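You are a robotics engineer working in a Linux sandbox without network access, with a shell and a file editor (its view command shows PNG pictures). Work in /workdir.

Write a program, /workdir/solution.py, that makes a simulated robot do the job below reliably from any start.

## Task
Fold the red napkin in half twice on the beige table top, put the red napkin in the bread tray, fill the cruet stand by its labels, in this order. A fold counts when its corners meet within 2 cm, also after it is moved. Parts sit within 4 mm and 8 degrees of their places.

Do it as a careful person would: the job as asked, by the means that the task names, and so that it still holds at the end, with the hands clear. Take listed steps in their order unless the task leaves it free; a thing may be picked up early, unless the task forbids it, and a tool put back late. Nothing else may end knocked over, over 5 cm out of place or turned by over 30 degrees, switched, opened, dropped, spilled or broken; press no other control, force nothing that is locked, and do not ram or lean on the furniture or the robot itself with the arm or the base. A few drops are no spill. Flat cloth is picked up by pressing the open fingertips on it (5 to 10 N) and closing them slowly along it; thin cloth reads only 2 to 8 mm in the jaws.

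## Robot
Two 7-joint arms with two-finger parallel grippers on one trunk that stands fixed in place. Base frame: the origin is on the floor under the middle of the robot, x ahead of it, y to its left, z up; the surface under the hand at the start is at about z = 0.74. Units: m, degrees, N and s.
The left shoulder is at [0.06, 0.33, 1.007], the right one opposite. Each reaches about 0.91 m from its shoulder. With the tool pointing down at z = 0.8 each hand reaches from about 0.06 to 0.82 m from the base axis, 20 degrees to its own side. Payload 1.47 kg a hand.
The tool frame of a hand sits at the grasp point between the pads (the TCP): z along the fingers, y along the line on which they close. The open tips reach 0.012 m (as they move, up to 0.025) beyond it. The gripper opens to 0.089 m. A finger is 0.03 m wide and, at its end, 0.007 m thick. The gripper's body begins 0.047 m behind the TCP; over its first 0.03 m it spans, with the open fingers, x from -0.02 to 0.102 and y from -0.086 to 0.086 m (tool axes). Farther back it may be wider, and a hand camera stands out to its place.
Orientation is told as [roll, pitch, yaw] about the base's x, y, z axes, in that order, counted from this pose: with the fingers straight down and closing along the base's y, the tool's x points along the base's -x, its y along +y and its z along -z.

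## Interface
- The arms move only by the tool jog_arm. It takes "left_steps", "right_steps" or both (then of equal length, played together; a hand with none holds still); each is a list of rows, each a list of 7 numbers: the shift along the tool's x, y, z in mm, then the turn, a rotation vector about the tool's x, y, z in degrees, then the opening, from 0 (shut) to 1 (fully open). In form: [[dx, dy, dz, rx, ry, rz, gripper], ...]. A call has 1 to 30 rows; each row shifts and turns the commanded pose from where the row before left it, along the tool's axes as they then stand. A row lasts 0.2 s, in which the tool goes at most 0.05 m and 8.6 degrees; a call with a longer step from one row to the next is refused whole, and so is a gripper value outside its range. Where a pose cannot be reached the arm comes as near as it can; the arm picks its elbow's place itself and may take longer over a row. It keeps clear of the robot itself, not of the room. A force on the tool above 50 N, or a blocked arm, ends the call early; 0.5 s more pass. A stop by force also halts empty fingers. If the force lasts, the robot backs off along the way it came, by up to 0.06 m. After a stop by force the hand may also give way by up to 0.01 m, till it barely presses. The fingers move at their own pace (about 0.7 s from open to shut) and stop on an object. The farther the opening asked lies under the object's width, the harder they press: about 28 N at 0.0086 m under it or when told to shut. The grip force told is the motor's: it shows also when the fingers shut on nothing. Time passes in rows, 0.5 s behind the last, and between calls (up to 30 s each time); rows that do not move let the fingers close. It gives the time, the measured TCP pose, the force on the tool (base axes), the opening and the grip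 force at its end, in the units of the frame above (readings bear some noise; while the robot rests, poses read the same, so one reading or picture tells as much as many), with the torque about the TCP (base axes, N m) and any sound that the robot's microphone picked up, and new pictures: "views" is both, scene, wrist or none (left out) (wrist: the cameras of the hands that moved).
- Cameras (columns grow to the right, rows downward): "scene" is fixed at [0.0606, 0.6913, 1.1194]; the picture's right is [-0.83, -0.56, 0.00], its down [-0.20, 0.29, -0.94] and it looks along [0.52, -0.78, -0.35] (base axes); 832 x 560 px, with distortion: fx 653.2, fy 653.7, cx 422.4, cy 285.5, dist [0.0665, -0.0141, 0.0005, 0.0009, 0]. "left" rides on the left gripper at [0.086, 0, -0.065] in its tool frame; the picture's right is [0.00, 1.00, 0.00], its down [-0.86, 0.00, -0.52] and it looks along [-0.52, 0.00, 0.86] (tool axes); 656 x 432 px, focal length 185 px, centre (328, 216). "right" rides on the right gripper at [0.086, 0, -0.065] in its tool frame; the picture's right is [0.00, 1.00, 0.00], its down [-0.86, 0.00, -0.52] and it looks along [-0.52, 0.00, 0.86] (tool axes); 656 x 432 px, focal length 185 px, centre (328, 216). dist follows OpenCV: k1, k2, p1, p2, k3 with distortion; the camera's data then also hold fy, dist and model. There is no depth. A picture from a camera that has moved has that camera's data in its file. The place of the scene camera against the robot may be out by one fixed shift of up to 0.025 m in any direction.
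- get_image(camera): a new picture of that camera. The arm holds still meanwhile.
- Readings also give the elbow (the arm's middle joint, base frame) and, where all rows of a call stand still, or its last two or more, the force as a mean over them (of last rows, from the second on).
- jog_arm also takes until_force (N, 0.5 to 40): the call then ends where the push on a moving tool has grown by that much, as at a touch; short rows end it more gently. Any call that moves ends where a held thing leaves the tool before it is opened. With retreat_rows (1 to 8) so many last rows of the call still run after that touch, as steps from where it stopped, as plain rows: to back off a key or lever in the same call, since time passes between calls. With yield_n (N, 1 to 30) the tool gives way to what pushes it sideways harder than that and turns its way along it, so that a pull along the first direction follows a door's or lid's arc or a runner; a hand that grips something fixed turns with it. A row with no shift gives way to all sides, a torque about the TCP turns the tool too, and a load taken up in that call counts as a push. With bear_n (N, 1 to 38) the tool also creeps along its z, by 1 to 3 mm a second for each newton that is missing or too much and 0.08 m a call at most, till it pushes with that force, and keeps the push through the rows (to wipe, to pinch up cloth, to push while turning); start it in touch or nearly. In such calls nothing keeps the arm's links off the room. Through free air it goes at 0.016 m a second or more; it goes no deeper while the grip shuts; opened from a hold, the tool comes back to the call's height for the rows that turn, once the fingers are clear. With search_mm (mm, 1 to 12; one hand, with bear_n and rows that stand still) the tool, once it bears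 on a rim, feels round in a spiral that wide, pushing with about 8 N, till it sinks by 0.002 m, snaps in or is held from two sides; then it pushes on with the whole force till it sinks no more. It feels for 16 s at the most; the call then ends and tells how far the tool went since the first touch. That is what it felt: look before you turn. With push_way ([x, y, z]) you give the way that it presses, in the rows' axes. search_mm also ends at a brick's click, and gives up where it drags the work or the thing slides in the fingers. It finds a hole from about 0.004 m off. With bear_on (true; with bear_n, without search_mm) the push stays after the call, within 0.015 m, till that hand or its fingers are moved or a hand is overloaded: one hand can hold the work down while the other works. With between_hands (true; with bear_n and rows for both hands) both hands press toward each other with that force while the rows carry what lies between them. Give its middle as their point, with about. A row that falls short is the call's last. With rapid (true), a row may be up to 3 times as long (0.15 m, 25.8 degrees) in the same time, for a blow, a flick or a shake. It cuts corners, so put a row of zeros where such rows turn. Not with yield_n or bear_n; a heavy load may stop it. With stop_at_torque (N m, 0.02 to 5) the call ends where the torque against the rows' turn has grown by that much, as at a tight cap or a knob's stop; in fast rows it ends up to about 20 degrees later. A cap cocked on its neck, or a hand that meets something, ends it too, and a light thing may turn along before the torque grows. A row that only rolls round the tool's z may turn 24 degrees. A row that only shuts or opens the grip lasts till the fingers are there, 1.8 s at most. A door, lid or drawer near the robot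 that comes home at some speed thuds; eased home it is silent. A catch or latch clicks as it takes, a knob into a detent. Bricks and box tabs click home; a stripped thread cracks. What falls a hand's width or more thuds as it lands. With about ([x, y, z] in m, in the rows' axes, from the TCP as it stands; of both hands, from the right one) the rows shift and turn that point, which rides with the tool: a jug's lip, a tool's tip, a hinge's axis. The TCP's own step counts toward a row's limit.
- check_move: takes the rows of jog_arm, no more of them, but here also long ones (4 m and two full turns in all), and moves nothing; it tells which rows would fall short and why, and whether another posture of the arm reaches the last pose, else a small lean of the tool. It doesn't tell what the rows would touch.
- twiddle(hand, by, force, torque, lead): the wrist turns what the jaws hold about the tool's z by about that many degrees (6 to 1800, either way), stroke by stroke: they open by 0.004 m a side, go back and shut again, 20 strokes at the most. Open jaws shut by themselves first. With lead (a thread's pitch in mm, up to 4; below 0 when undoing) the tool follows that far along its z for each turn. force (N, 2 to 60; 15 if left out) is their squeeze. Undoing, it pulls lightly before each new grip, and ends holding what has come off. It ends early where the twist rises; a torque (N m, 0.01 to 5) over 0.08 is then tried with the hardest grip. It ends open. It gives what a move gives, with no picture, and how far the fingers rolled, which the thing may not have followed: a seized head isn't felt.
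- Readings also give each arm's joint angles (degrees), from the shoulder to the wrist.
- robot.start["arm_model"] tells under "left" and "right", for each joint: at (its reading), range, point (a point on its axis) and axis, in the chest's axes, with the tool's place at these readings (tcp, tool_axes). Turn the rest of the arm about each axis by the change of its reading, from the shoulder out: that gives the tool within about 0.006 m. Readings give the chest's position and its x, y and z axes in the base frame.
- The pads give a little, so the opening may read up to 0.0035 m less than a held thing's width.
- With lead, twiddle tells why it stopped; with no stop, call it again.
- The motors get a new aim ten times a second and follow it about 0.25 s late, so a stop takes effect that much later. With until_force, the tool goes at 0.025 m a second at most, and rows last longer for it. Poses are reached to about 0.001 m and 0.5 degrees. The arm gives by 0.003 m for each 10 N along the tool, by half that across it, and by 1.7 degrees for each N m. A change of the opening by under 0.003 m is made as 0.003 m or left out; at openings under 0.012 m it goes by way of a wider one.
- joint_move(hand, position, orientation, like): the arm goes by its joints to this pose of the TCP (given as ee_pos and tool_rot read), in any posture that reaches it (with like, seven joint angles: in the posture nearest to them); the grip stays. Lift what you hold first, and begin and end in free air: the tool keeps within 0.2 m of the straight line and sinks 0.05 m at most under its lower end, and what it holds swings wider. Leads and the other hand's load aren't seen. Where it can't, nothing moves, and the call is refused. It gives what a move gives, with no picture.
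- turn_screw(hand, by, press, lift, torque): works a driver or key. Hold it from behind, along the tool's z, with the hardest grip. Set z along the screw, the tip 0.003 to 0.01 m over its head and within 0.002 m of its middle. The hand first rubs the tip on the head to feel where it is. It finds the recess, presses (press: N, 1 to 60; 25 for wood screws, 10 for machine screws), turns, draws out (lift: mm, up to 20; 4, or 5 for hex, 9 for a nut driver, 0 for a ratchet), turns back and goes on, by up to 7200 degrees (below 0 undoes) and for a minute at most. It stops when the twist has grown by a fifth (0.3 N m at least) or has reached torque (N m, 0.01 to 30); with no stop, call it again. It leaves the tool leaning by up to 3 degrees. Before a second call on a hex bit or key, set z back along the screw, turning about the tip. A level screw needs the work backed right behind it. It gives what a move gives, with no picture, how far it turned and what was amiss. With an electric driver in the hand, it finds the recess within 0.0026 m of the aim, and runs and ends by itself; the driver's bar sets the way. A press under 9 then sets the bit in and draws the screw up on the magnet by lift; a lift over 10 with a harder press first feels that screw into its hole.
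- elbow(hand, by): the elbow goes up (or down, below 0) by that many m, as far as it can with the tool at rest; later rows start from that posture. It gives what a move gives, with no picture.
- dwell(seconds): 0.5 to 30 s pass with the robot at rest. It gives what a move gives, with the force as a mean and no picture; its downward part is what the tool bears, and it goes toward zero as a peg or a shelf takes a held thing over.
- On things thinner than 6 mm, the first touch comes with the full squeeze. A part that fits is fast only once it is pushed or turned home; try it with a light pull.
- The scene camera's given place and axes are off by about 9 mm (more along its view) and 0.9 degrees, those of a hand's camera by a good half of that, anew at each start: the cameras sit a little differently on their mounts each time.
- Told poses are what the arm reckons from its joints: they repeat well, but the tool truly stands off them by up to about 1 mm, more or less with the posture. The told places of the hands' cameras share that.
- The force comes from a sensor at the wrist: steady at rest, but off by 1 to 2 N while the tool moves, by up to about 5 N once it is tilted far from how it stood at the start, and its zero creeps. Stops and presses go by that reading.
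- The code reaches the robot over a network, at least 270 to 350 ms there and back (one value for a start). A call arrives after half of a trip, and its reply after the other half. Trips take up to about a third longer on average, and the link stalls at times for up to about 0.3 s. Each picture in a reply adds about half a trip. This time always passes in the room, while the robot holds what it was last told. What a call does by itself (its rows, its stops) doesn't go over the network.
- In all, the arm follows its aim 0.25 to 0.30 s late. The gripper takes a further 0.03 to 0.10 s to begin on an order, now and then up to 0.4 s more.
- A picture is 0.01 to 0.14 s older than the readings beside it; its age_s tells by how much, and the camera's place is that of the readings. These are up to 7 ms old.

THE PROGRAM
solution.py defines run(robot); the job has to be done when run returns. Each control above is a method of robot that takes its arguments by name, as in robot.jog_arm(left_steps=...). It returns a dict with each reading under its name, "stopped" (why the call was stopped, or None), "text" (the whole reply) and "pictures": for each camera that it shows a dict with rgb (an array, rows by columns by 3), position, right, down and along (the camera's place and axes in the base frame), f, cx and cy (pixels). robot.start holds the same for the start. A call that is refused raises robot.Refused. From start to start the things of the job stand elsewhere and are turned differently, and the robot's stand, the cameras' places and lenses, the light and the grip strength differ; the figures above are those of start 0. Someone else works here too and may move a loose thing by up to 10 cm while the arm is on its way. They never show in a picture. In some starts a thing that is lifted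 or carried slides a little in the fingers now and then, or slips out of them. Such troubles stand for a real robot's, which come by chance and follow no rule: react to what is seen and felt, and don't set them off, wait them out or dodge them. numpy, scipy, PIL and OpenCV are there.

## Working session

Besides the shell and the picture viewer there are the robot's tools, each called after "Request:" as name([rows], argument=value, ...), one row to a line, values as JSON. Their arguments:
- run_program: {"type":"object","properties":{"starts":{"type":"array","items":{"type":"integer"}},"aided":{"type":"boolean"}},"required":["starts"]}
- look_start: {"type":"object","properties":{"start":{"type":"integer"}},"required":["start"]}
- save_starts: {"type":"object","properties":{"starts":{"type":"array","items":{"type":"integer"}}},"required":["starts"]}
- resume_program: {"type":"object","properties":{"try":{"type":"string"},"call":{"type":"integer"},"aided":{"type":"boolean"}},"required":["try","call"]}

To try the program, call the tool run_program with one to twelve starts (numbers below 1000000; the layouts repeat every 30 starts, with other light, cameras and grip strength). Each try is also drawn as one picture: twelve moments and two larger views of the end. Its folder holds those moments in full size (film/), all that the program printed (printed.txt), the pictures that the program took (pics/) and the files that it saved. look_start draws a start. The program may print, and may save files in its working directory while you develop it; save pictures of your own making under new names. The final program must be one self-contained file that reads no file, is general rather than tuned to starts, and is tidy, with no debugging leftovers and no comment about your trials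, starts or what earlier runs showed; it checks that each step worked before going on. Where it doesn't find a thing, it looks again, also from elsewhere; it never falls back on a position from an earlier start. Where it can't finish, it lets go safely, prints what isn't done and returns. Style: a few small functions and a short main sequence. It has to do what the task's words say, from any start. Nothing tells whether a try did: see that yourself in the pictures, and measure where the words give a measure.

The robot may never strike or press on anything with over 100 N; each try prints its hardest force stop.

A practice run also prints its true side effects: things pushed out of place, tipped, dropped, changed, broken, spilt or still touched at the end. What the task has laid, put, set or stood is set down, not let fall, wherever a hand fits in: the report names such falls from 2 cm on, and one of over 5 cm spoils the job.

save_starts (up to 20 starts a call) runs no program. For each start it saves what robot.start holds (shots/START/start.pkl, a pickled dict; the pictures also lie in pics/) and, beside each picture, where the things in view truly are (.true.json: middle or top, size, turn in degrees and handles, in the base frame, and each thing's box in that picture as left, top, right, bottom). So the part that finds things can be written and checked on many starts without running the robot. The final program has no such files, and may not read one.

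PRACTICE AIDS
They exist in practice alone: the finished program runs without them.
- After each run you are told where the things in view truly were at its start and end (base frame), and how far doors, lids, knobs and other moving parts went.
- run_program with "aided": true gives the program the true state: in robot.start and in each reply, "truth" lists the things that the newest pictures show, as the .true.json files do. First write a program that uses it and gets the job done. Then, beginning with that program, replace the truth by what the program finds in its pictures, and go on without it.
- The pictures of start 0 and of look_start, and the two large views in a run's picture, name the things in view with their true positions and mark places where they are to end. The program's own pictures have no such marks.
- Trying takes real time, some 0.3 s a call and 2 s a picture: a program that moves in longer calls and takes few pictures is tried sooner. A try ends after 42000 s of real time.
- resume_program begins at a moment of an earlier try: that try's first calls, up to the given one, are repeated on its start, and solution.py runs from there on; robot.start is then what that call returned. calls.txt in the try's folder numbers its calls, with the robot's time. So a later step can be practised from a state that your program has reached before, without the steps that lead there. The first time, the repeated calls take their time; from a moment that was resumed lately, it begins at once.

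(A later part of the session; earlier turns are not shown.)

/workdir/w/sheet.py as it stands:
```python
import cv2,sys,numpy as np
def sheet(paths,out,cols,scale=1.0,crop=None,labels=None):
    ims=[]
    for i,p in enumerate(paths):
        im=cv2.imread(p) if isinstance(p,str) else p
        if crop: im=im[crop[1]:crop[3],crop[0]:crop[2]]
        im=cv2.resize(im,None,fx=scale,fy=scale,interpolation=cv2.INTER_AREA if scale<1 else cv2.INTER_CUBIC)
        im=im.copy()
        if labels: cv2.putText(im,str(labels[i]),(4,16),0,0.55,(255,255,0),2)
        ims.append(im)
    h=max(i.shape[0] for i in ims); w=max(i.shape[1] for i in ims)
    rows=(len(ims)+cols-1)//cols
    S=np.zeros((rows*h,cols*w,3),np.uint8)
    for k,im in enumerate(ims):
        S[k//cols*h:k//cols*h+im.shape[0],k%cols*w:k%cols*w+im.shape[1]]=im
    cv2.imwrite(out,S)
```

View /workdir/w/a.jpg

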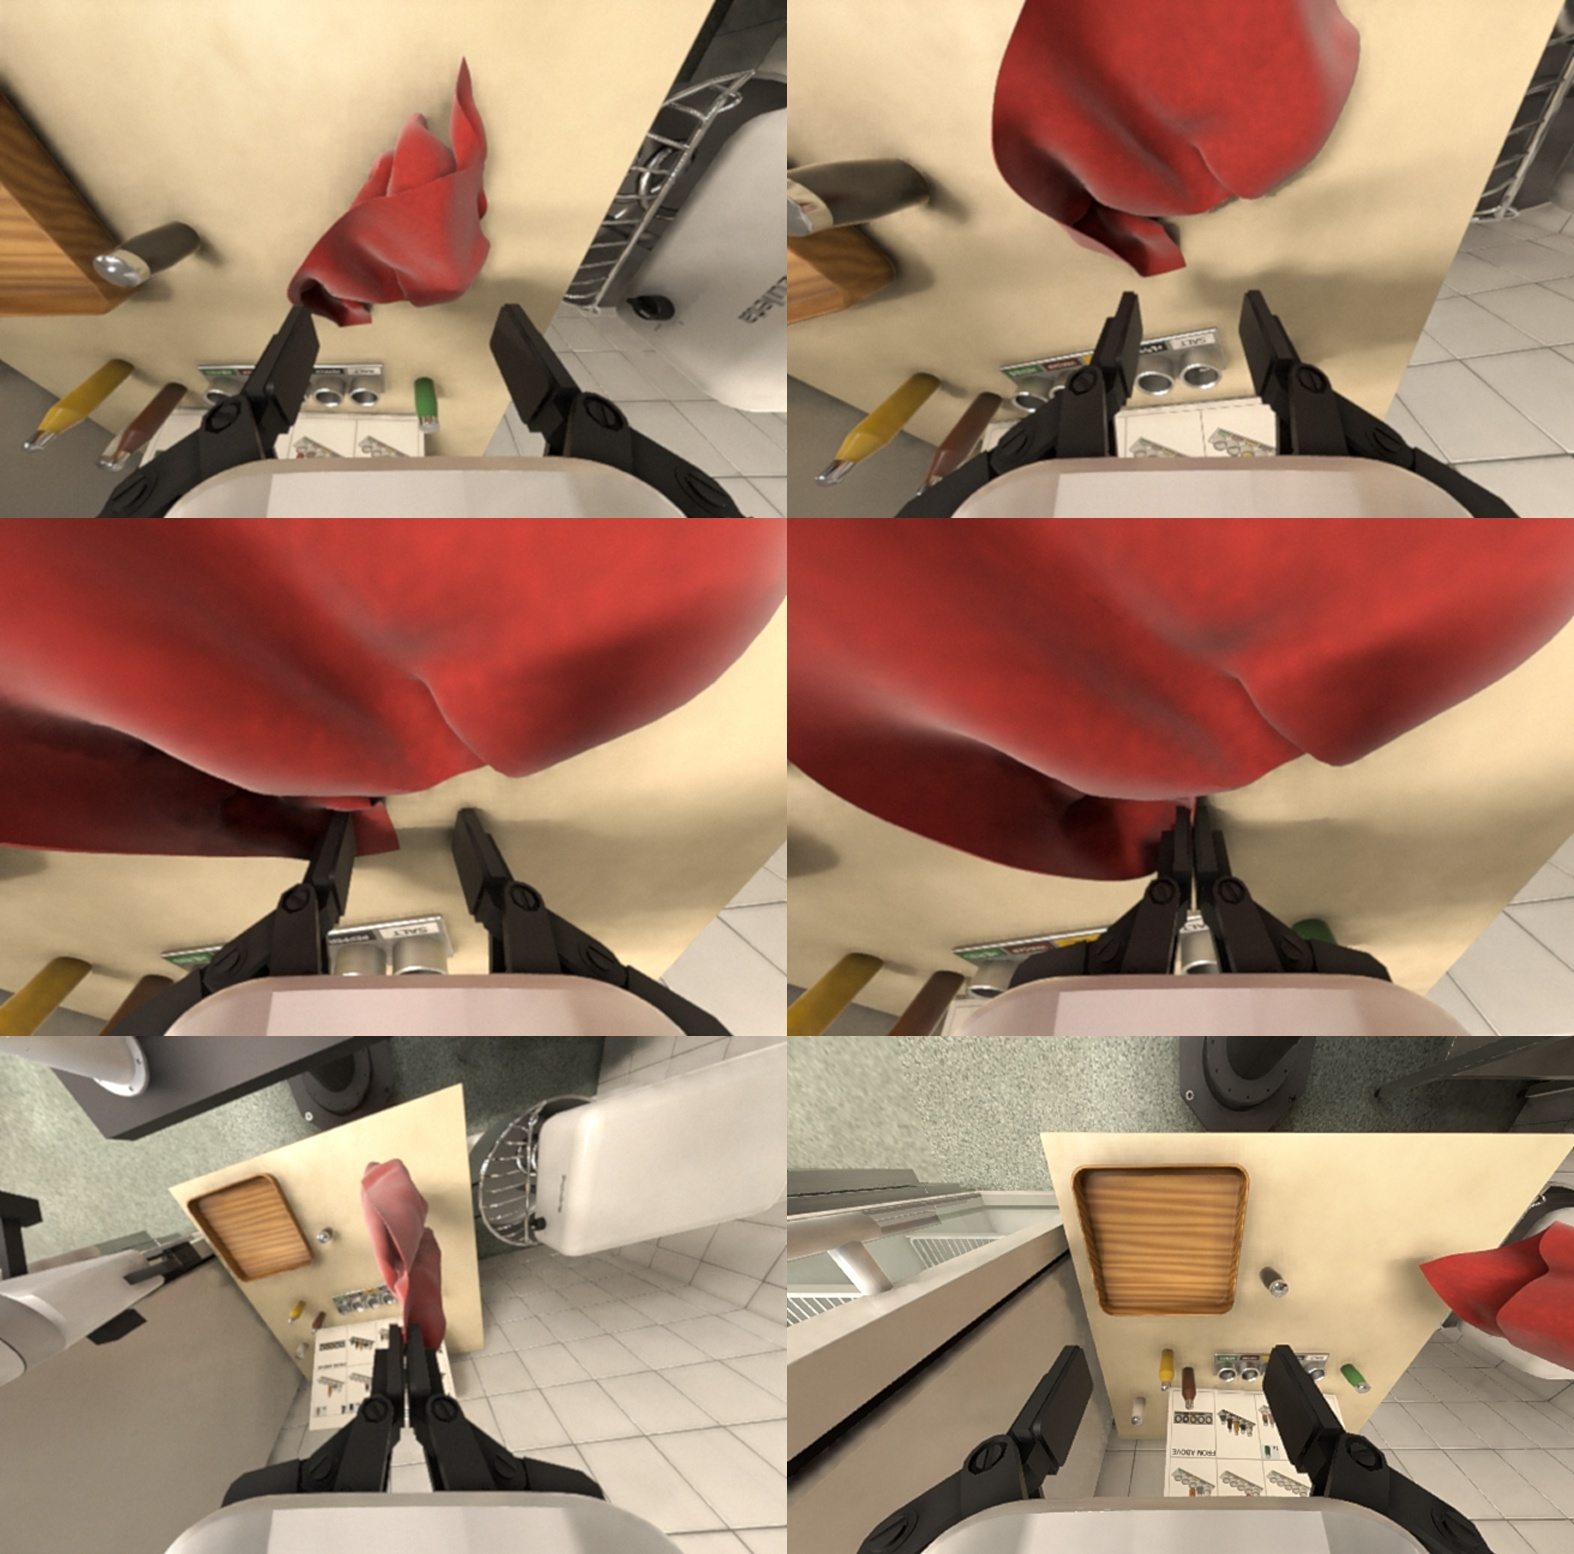

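```bash
cd /workdir; cat > w/kin0.py <<'E'
import numpy as np,pickle,json
from scipy.spatial.transform import Rotation as Rot
def fk(m,q,chest=np.array([0,0,1.007])):
    R=np.eye(3);t=np.zeros(3);P=[];A=[]
    for p,a,d in zip(np.array(m['point']),np.array(m['axis']),np.radians(np.array(q)-m['at'])):
        P.append(R@p+t+chest);A.append(R@a)
        S=Rot.from_rotvec(a/np.linalg.norm(a)*d).as_matrix()
        t=t+R@(p-S@p);R=R@S
    return R@m['tcp']+t+chest,R@np.array(m['tool_axes']).T,np.array(P),np.array(A)
def truth(s):
    T={}
    for c in ['scene','left','right']:
        for t in json.load(open(f'/workdir/shots/{s}/pics/000_{c}.true.json'))['things']: T[t['name']]=t
    return T
def start(s): return pickle.load(open(f'/workdir/shots/{s}/start.pkl','rb'))
E
python3 -c "
import sys; sys.path.insert(0,'w')
from kin0 import *
np.set_printoptions(precision=3,suppress=True,linewidth=160)
m=start(0)['arm_model']
for h in ('left','right'):
    p,R,P,A=fk(m[h],np.zeros(7)); print(h,p,R,P,A,sep='\n')
for s in list(range(30)):
    d=start(s); T=truth(s); tb=T.get('beige table top',{}).get('top')
    p,R,P,A=fk(m['right'],d['right_joint angles'])
    print(s,tb,d['right_joint angles'],d['right_elbow'],d['right_ee_pos'],p-d['right_ee_pos'])
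"
python3 -c "
import sys; sys.path.insert(0,'w')
from sheet import sheet
sheet(['shots/20/pics/000_scene.png','shots/27/pics/000_scene.png','shots/20/pics/000_right.png','shots/20/pics/000_left.png'],'w/a.jpg',2,0.9)"
```

```text
left
[-0.041  0.33   1.889]
[[-1.  0.  0.]
 [-0. -1.  0.]
 [ 0.  0.  1.]]
[[ 0.06   0.33   1.007]
 [ 0.06   0.33   1.007]
 [ 0.06   0.33   1.3  ]
 [ 0.113  0.33   1.3  ]
 [ 0.035  0.33   1.643]
 [ 0.035  0.33   1.643]
 [-0.041  0.33   1.74 ]]
[[ 0.  0. -1.]
 [-0.  1.  0.]
 [-0.  0. -1.]
 [-0.  1. -0.]
 [ 0. -0. -1.]
 [-0.  1. -0.]
 [-0. -0. -1.]]
right
[-0.041 -0.33   1.889]
[[-1. -0. -0.]
 [ 0. -1.  0.]
 [-0.  0.  1.]]
[[ 0.06  -0.33   1.007]
 [ 0.06  -0.33   1.007]
 [ 0.06  -0.33   1.3  ]
 [ 0.113 -0.33   1.3  ]
 [ 0.035 -0.33   1.643]
 [ 0.035 -0.33   1.643]
 [-0.041 -0.33   1.74 ]]
[[ 0.  0.  1.]
 [ 0.  1.  0.]
 [-0. -0.  1.]
 [-0.  1.  0.]
 [-0.  0.  1.]
 [-0.  1. -0.]
 [-0.  0.  1.]]
0 [0.66, -0.05, 0.74] [77.3, -37.9, -46.3, 127.7, -26.7, 81.5, -137.9] [0.064, -0.486, 1.261] [0.4034, -0.2275, 1.0318] [-0. -0.  0.]
1 [0.66, 0.0, 0.74] [84.6, -25.4, -50.2, 117.7, -19.7, 79.8, -139.1] [0.0911, -0.429, 1.2859] [0.4309, -0.1694, 1.0511] [-0. -0. -0.]
2 [0.61, 0.05, 0.74] [58.9, -19.2, -31.6, 121.9, -10.4, 74.8, -148.6] [0.0561, -0.3911, 1.298] [0.427, -0.1792, 1.0362] [ 0.    -0.001 -0.   ]
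3 [0.66, -0.05, 0.74] [77.3, -38.4, -42.6, 119.2, -25.0, 91.0, -138.9] [0.0608, -0.486, 1.2599] [0.398, -0.237, 1.09] [-0.  0. -0.]
4 [0.66, 0.0, 0.74] [78.1, -35.9, -45.8, 124.7, -25.2, 83.0, -138.4] [0.0681, -0.4769, 1.266] [0.4069, -0.2201, 1.046] [-0.  0. -0.]
5 [0.71, -0.05, 0.74] [57.6, -41.2, -32.1, 125.3, -20.5, 91.2, -148.1] [-0.002, -0.48, 1.2569] [0.3665, -0.2821, 1.0893] [-0. -0.  0.]
6 [0.66, -0.05, 0.74] [73.7, -42.4, -42.0, 125.6, -26.7, 88.7, -139.3] [0.046, -0.5022, 1.2501] [0.3873, -0.2541, 1.0646] [-0.  0. -0.]
7 [0.66, -0.05, 0.74] [73.3, -43.5, -42.4, 128.0, -27.8, 87.3, -138.8] [0.0441, -0.5061, 1.246] [0.3855, -0.2565, 1.0523] [-0.  0.  0.]
8 [0.66, -0.05, 0.74] [71.2, -46.5, -40.0, 127.0, -27.8, 91.7, -139.7] [0.0329, -0.5161, 1.2382] [0.3731, -0.2742, 1.0698] [ 0.  0. -0.]
9 [0.66, 0.0, 0.74] [75.8, -40.6, -41.6, 120.5, -25.8, 91.9, -139.0] [0.0549, -0.4951, 1.2549] [0.3912, -0.2476, 1.0894] [ 0. -0.  0.]
10 [0.66, 0.0, 0.74] [80.0, -31.6, -45.3, 116.6, -21.9, 87.0, -139.5] [0.0758, -0.4558, 1.2758] [0.4151, -0.2043, 1.0832] [ 0. -0.  0.]
11 [0.61, -0.05, 0.74] [73.8, -44.7, -40.1, 122.6, -27.1, 93.9, -139.1] [0.0431, -0.5102, 1.2429] [0.3787, -0.2659, 1.0896] [ 0.    -0.001  0.   ]
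12 [0.71, -0.05, 0.74] [79.2, -9.1, -62.5, 118.9, -8.8, 65.6, -159.4] [0.102, -0.361, 1.3002] [0.4984, -0.2234, 0.9816] [-0. -0. -0.]
13 [0.56, 0.0, 0.74] [65.7, -30.1, -36.6, 119.7, -17.5, 85.5, -145.6] [0.0431, -0.4439, 1.2819] [0.4053, -0.2231, 1.0818] [ 0.    -0.001 -0.   ]
14 [0.56, 0.0, 0.74] [35.9, -19.9, -21.6, 126.6, -7.6, 72.1, -162.2] [0.0279, -0.377, 1.2991] [0.4361, -0.2563, 1.0205] [ 0. -0.  0.]
15 [0.66, 0.05, 0.74] [79.2, -34.6, -46.8, 124.4, -24.8, 81.7, -138.2] [0.0718, -0.472, 1.2691] [0.4111, -0.2131, 1.0419] [-0.  0.  0.]
16 [0.56, 0.0, 0.74] [64.4, -28.8, -36.0, 121.0, -16.7, 83.3, -146.1] [0.0431, -0.437, 1.2841] [0.4081, -0.2184, 1.0712] [-0. -0. -0.]
17 [0.71, 0.05, 0.74] [-49.8, -15.4, 8.6, 121.1, 2.4, 74.2, 137.9] [0.048, -0.3039, 1.303] [0.3668, -0.5874, 1.0376] [-0. -0. -0.]
18 [0.61, -0.05, 0.74] [79.2, -36.0, -44.0, 117.7, -24.1, 89.8, -138.8] [0.0689, -0.4761, 1.266] [0.4051, -0.2233, 1.0896] [ 0. -0.  0.]
19 [0.61, -0.05, 0.74] [75.5, -41.3, -41.3, 120.9, -26.0, 92.2, -139.1] [0.053, -0.4969, 1.2529] [0.389, -0.2505, 1.0896] [ 0. -0.  0.]
20 [0.56, 0.0, 0.74] [-72.2, -14.8, 8.4, 125.4, 2.3, 69.3, 115.2] [0.0601, -0.304, 1.3039] [0.2428, -0.686, 1.0079] [-0. -0. -0.]
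21 [0.66, 0.0, 0.74] [76.8, -39.0, -42.3, 119.6, -25.2, 91.1, -138.9] [0.0592, -0.4881, 1.259] [0.3969, -0.2397, 1.0899] [-0.001 -0.    -0.   ]
22 [0.71, 0.1, 0.74] [-48.6, -14.8, 11.5, 108.4, 2.9, 86.2, 142.3] [0.051, -0.3041, 1.303] [0.3883, -0.5594, 1.111] [-0. -0. -0.]
23 [0.61, 0.0, 0.74] [66.1, -38.2, -26.2, 120.5, -15.9, 94.5, -136.4] [0.0233, -0.471, 1.266] [0.3353, -0.2026, 1.1208] [0. 0. 0.]
24 [0.71, -0.05, 0.74] [74.4, -43.4, -40.5, 122.0, -26.6, 93.3, -139.1] [0.047, -0.505, 1.2471] [0.3827, -0.2604, 1.0895] [-0.  0.  0.]
25 [0.61, -0.05, 0.74] [62.9, -24.6, -49.8, 126.5, -19.6, 70.8, -157.5] [0.0539, -0.4301, 1.2868] [0.4564, -0.2915, 0.9989] [ 0.  0. -0.]
26 [0.66, 0.0, 0.74] [84.3, -24.8, -48.9, 113.7, -18.5, 83.4, -139.8] [0.09, -0.425, 1.2879] [0.4304, -0.1688, 1.0749] [-0.  0.  0.]
27 None [-42.0, -14.3, -3.1, 127.2, -0.9, 67.0, 135.2] [0.0421, -0.3179, 1.3039] [0.3411, -0.6154, 0.9954] [ 0.  0. -0.]
28 [0.61, -0.05, 0.74] [73.1, -44.9, -41.0, 126.0, -27.7, 90.8, -139.0] [0.041, -0.5112, 1.242] [0.3799, -0.2641, 1.069] [ 0. -0.  0.]
29 [0.56, 0.0, 0.74] [79.5, -32.8, -48.8, 127.6, -24.8, 76.6, -138.3] [0.0751, -0.4652, 1.272] [0.4145, -0.2055, 1.0148] [ 0. -0.  0.]
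```

View /workdir/w/a.jpg

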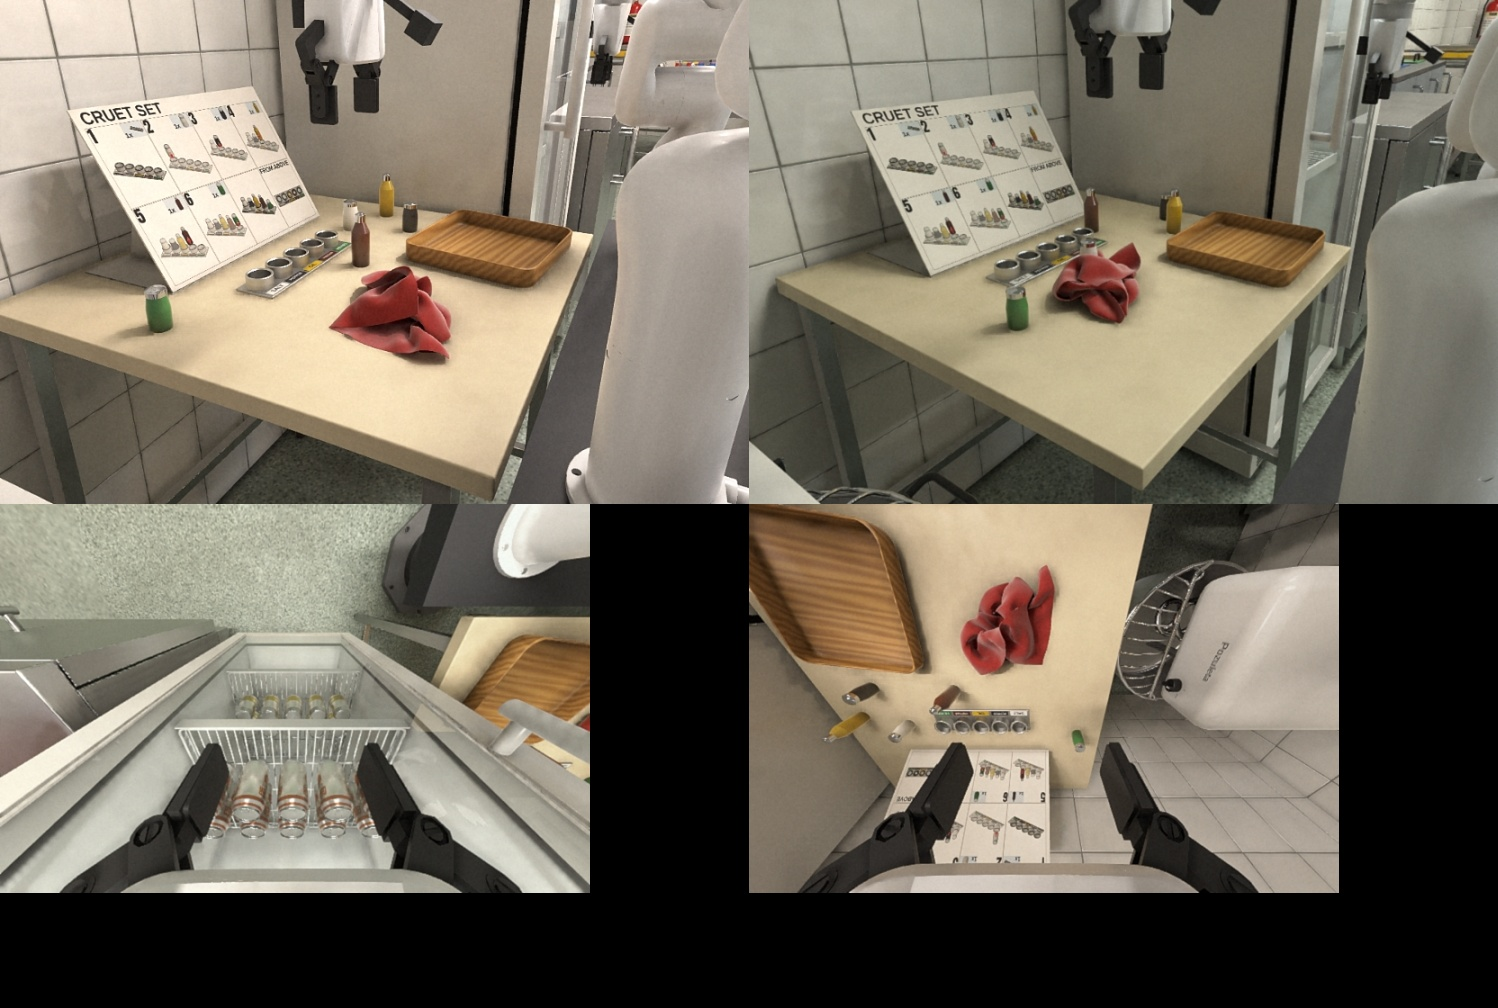

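```bash
cd /workdir; cat > w/lib1.py <<'E'
import numpy as np, cv2, pickle, time, os, re
from scipy.spatial.transform import Rotation as Rot
np.set_printoptions(precision=3,suppress=True,linewidth=170)
R0=np.diag([-1.,1.,-1.]); FULL=0.0887; ZT=0.74
SH={'left':np.array([.06,.33,1.007]),'right':np.array([.06,-.33,1.007])}
START=int(re.findall(r'start(\d+)',os.getcwd())[-1]) if 'start' in os.getcwd() else -1
def V(*a): return np.hstack(a).astype(float)
def unit(v): return v/np.linalg.norm(v)
def dirv(a): return np.array([np.cos(np.radians(a)),np.sin(np.radians(a))])
def az(v): return np.degrees(np.arctan2(v[1],v[0]))
def wrap(a,c=0,p=360): return (a-c+p/2)%p+c-p/2
def orient(spin,lx=0,ly=0):
    """spin: azimuth of camera side; (lx,ly): degrees that the fingers lean toward +x,+y"""
    return Rot.from_rotvec(np.radians([ly,-lx,0])).as_matrix()@Rot.from_euler('z',spin+180,degrees=True).as_matrix()@R0
class Bot:
    def __init__(s,robot):
        s.r=robot; s.last=robot.start; s.n=0; s.truth={}; s.t0=time.time()
        s.grip={h:min(FULL,robot.start[h+'_grip_width']) if robot.start[h+'_grip_force']<10 else 0 for h in SH}
        s.take(robot.start)
    def take(s,o):
        if 'left_ee_pos' in o: s.last=o
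        tr=o.get('truth')
        if tr:
            for t in (tr['things'] if isinstance(tr,dict) else tr): s.truth[t['name']]=t
        if o.get('stopped'): print('STOPPED',o['stopped'][:110])
        return o
    def R(s,h): return Rot.from_euler('xyz',s.last[h+'_tool_rot'],degrees=True).as_matrix()@R0
    def pose(s,h):
        p=np.array(s.last[h+'_ee_pos']); R=s.R(h); z=R[:,2]
        lean=np.degrees(np.arccos(-z[2]))*z[:2]/max(1e-9,np.hypot(*z[:2]))
        x=Rot.from_rotvec(np.radians([-lean[1],lean[0],0])).apply(R[:,0])
        j7=s.last[h+'_joint angles'][6]*(1 if h=='left' else -1)
        return V(p,wrap(az(x),az(p-SH[h])+j7),lean,s.grip[h])
    def go(s,left=None,right=None,step=0.04,turn=8,rest=0,**kw):
        """waypoints: dict(p=,z=,spin=,lean=,w=,n=)"""
        ways={h:(w if isinstance(w,list) else [w]) for h,w in(('left',left),('right',right)) if w}
        cur={h:s.pose(h) for h in ways}; path={h:[cur[h]] for h in ways}
        for i in range(max(map(len,ways.values()))):
            nxt={};k=1
            for h,w in ways.items():
                a=cur[h].copy(); d=w[i] if i<len(w) else {}
                if 'p' in d: a[:len(d['p'])]=d['p']
                if 'd' in d: a[:3]+=d['d']
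                if 'z' in d: a[2]=d['z']
                if 'spin' in d: a[3]=d['spin']
                if 'lean' in d: a[4:6]=d['lean']
                if 'w' in d: a[6]=d['w']
                e=a-cur[h]; nxt[h]=a
                k=max(k,d.get('n',1),int(np.ceil(np.linalg.norm(e[:3])/step)),int(np.ceil((abs(e[3])+np.hypot(*e[4:6]))/turn)))
            for h in ways: path[h]+=[cur[h]+(nxt[h]-cur[h])*(j+1)/k for j in range(k)]
            cur=nxt
        rows={}
        for h,P in path.items():
            P+=[P[-1]]*rest
            Rs=[orient(*a[3:6]) for a in P]
            rows[h]=[[*map(float,Rs[j].T@(P[j+1][:3]-P[j][:3])*1000),*map(float,Rot.from_matrix(Rs[j].T@Rs[j+1]).as_rotvec(degrees=True)),float(np.clip(P[j+1][6]/FULL,0,1))] for j in range(len(P)-1)]
        n=len(next(iter(rows.values())))
        for i in range(0,n,30):
            o=s.take(s.r.jog_arm(**{h+'_steps':rows[h][i:i+30] for h in rows},**kw))
            for h in rows: s.grip[h]=rows[h][min(n,i+30)-1][6]*FULL
            if o['stopped']: break
        if not kw:
            for h in ways:
                e=s.pose(h)-cur[h]
                if np.linalg.norm(e[:3])>0.004 or np.abs(e[3:6]).max()>2: print('SHORT',h,cur[h],e,s.last[h+'_joint angles'])
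        return o
    def shot(s,cam,tag=''):
        o=s.take(s.r.get_image(camera=cam)); p=o['pictures'][cam]
        pickle.dump(dict(pic=p,truth=dict(s.truth),last={k:v for k,v in s.last.items() if k not in('pictures',)}),open(f'shot_{s.n:03d}_{cam}_{tag}.pkl','wb')); s.n+=1
        return p
    def say(s,h,tag=''):
        o=s.last; print(f"{tag} t{o['time']} wall{time.time()-s.t0:.0f} {h}",s.pose(h)[:6],'F',o[h+'_wrist_force'],'w',o[h+'_grip_width'])
    def corners(s): return np.array(s.truth['red napkin']['own_corners'])
    def nap(s,tag=''):
        n=s.truth['red napkin']; print(tag,'own',n['own_corners'],'open',n['lies_open'],'top',n['top_z'])
    def pinch(s,h,xy,spin,w=0.035,force=6,rows=6,lean=(0,0)):
        s.go(**{h:[dict(p=V(xy,0.83),spin=spin,w=w,lean=lean),dict(z=ZT+0.028,n=3)]})
        s.go(**{h:dict(w=0,n=rows)},bear_n=force); s.say(h,'pinch')
E
cat > w/e2.py <<'E'
def run(robot):
    b=Bot(robot); T=np.array(b.truth['beige table top']['top'][:2]); rel=lambda x,y,z: V(T+[x,y],z)
    K=b.corners(); c=np.array(b.truth['red napkin']['centre'])
    b.go(left=dict(p=V(c[0]+.03,c[1]+.03,0.95),spin=0),right=dict(p=rel(-.27,-.2,0.98),spin=0)); b.shot('left','heap')
    k=K[0]; d=unit((c-k)[:2]); sp=wrap(az(-d),0,180)
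    b.pinch('left',k[:2]+0.012*d,sp,w=0.04)
    b.go(left=[dict(p=V(k[:2]+.03*d,0.88)),dict(p=rel(-.22,.10,1.10)),dict(p=rel(-.25,.05,1.25))],right=dict(p=rel(-.27,-.2,0.96),spin=-90,lean=(0,35)),step=0.03,rest=5); b.say('left','up')
    b.shot('right','hang'); b.nap('hang')
    b.go(left=dict(spin=sp+90),rest=3); b.shot('right','hang'); b.nap('hang')
    b.go(left=[dict(p=rel(-.25,.03,1.19)),dict(p=rel(-.25,.10,1.10)),dict(p=rel(-.24,.34,0.88))],right=dict(p=rel(-.25,-.05,0.93),spin=-90,lean=(0,0)),step=0.025); b.say('left','laid')
    b.shot('right','kite'); b.shot('left','kite'); b.nap('kite')
    K=b.corners(); k=K[2]; d=unit(b.pose('left')[:2]-k[:2])
    b.pinch('right',k[:2]+0.015*d,-90,w=0.04); b.shot('right','pinched')
    b.go(left=dict(p=rel(-.14,.33,1.06),spin=90),right=dict(p=rel(-.14,-.02,1.06)),step=0.03)
    b.go(right=dict(d=(0,-.08,0)),until_force=3); b.say('right','taut'); b.say('left','taut')
    b.shot('right','tent'); b.shot('scene','tent'); b.nap('tent')
    b.go(right=dict(d=(0,.01,0)))
    W=[dict(z=1.0),dict(d=(-.17,0,-.21))]
    b.go(left=W,right=W,step=0.02)
    b.go(left=[dict(w=0.05,n=3),dict(z=0.95,w=FULL)]); b.go(left=dict(p=rel(-.2,.2,1.0)))
    b.shot('left','tri'); b.shot('right','tri'); b.nap('tri'); b.say('left','end')
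E
cat w/lib1.py w/e2.py > solution.py
```

```text
(no output)
```

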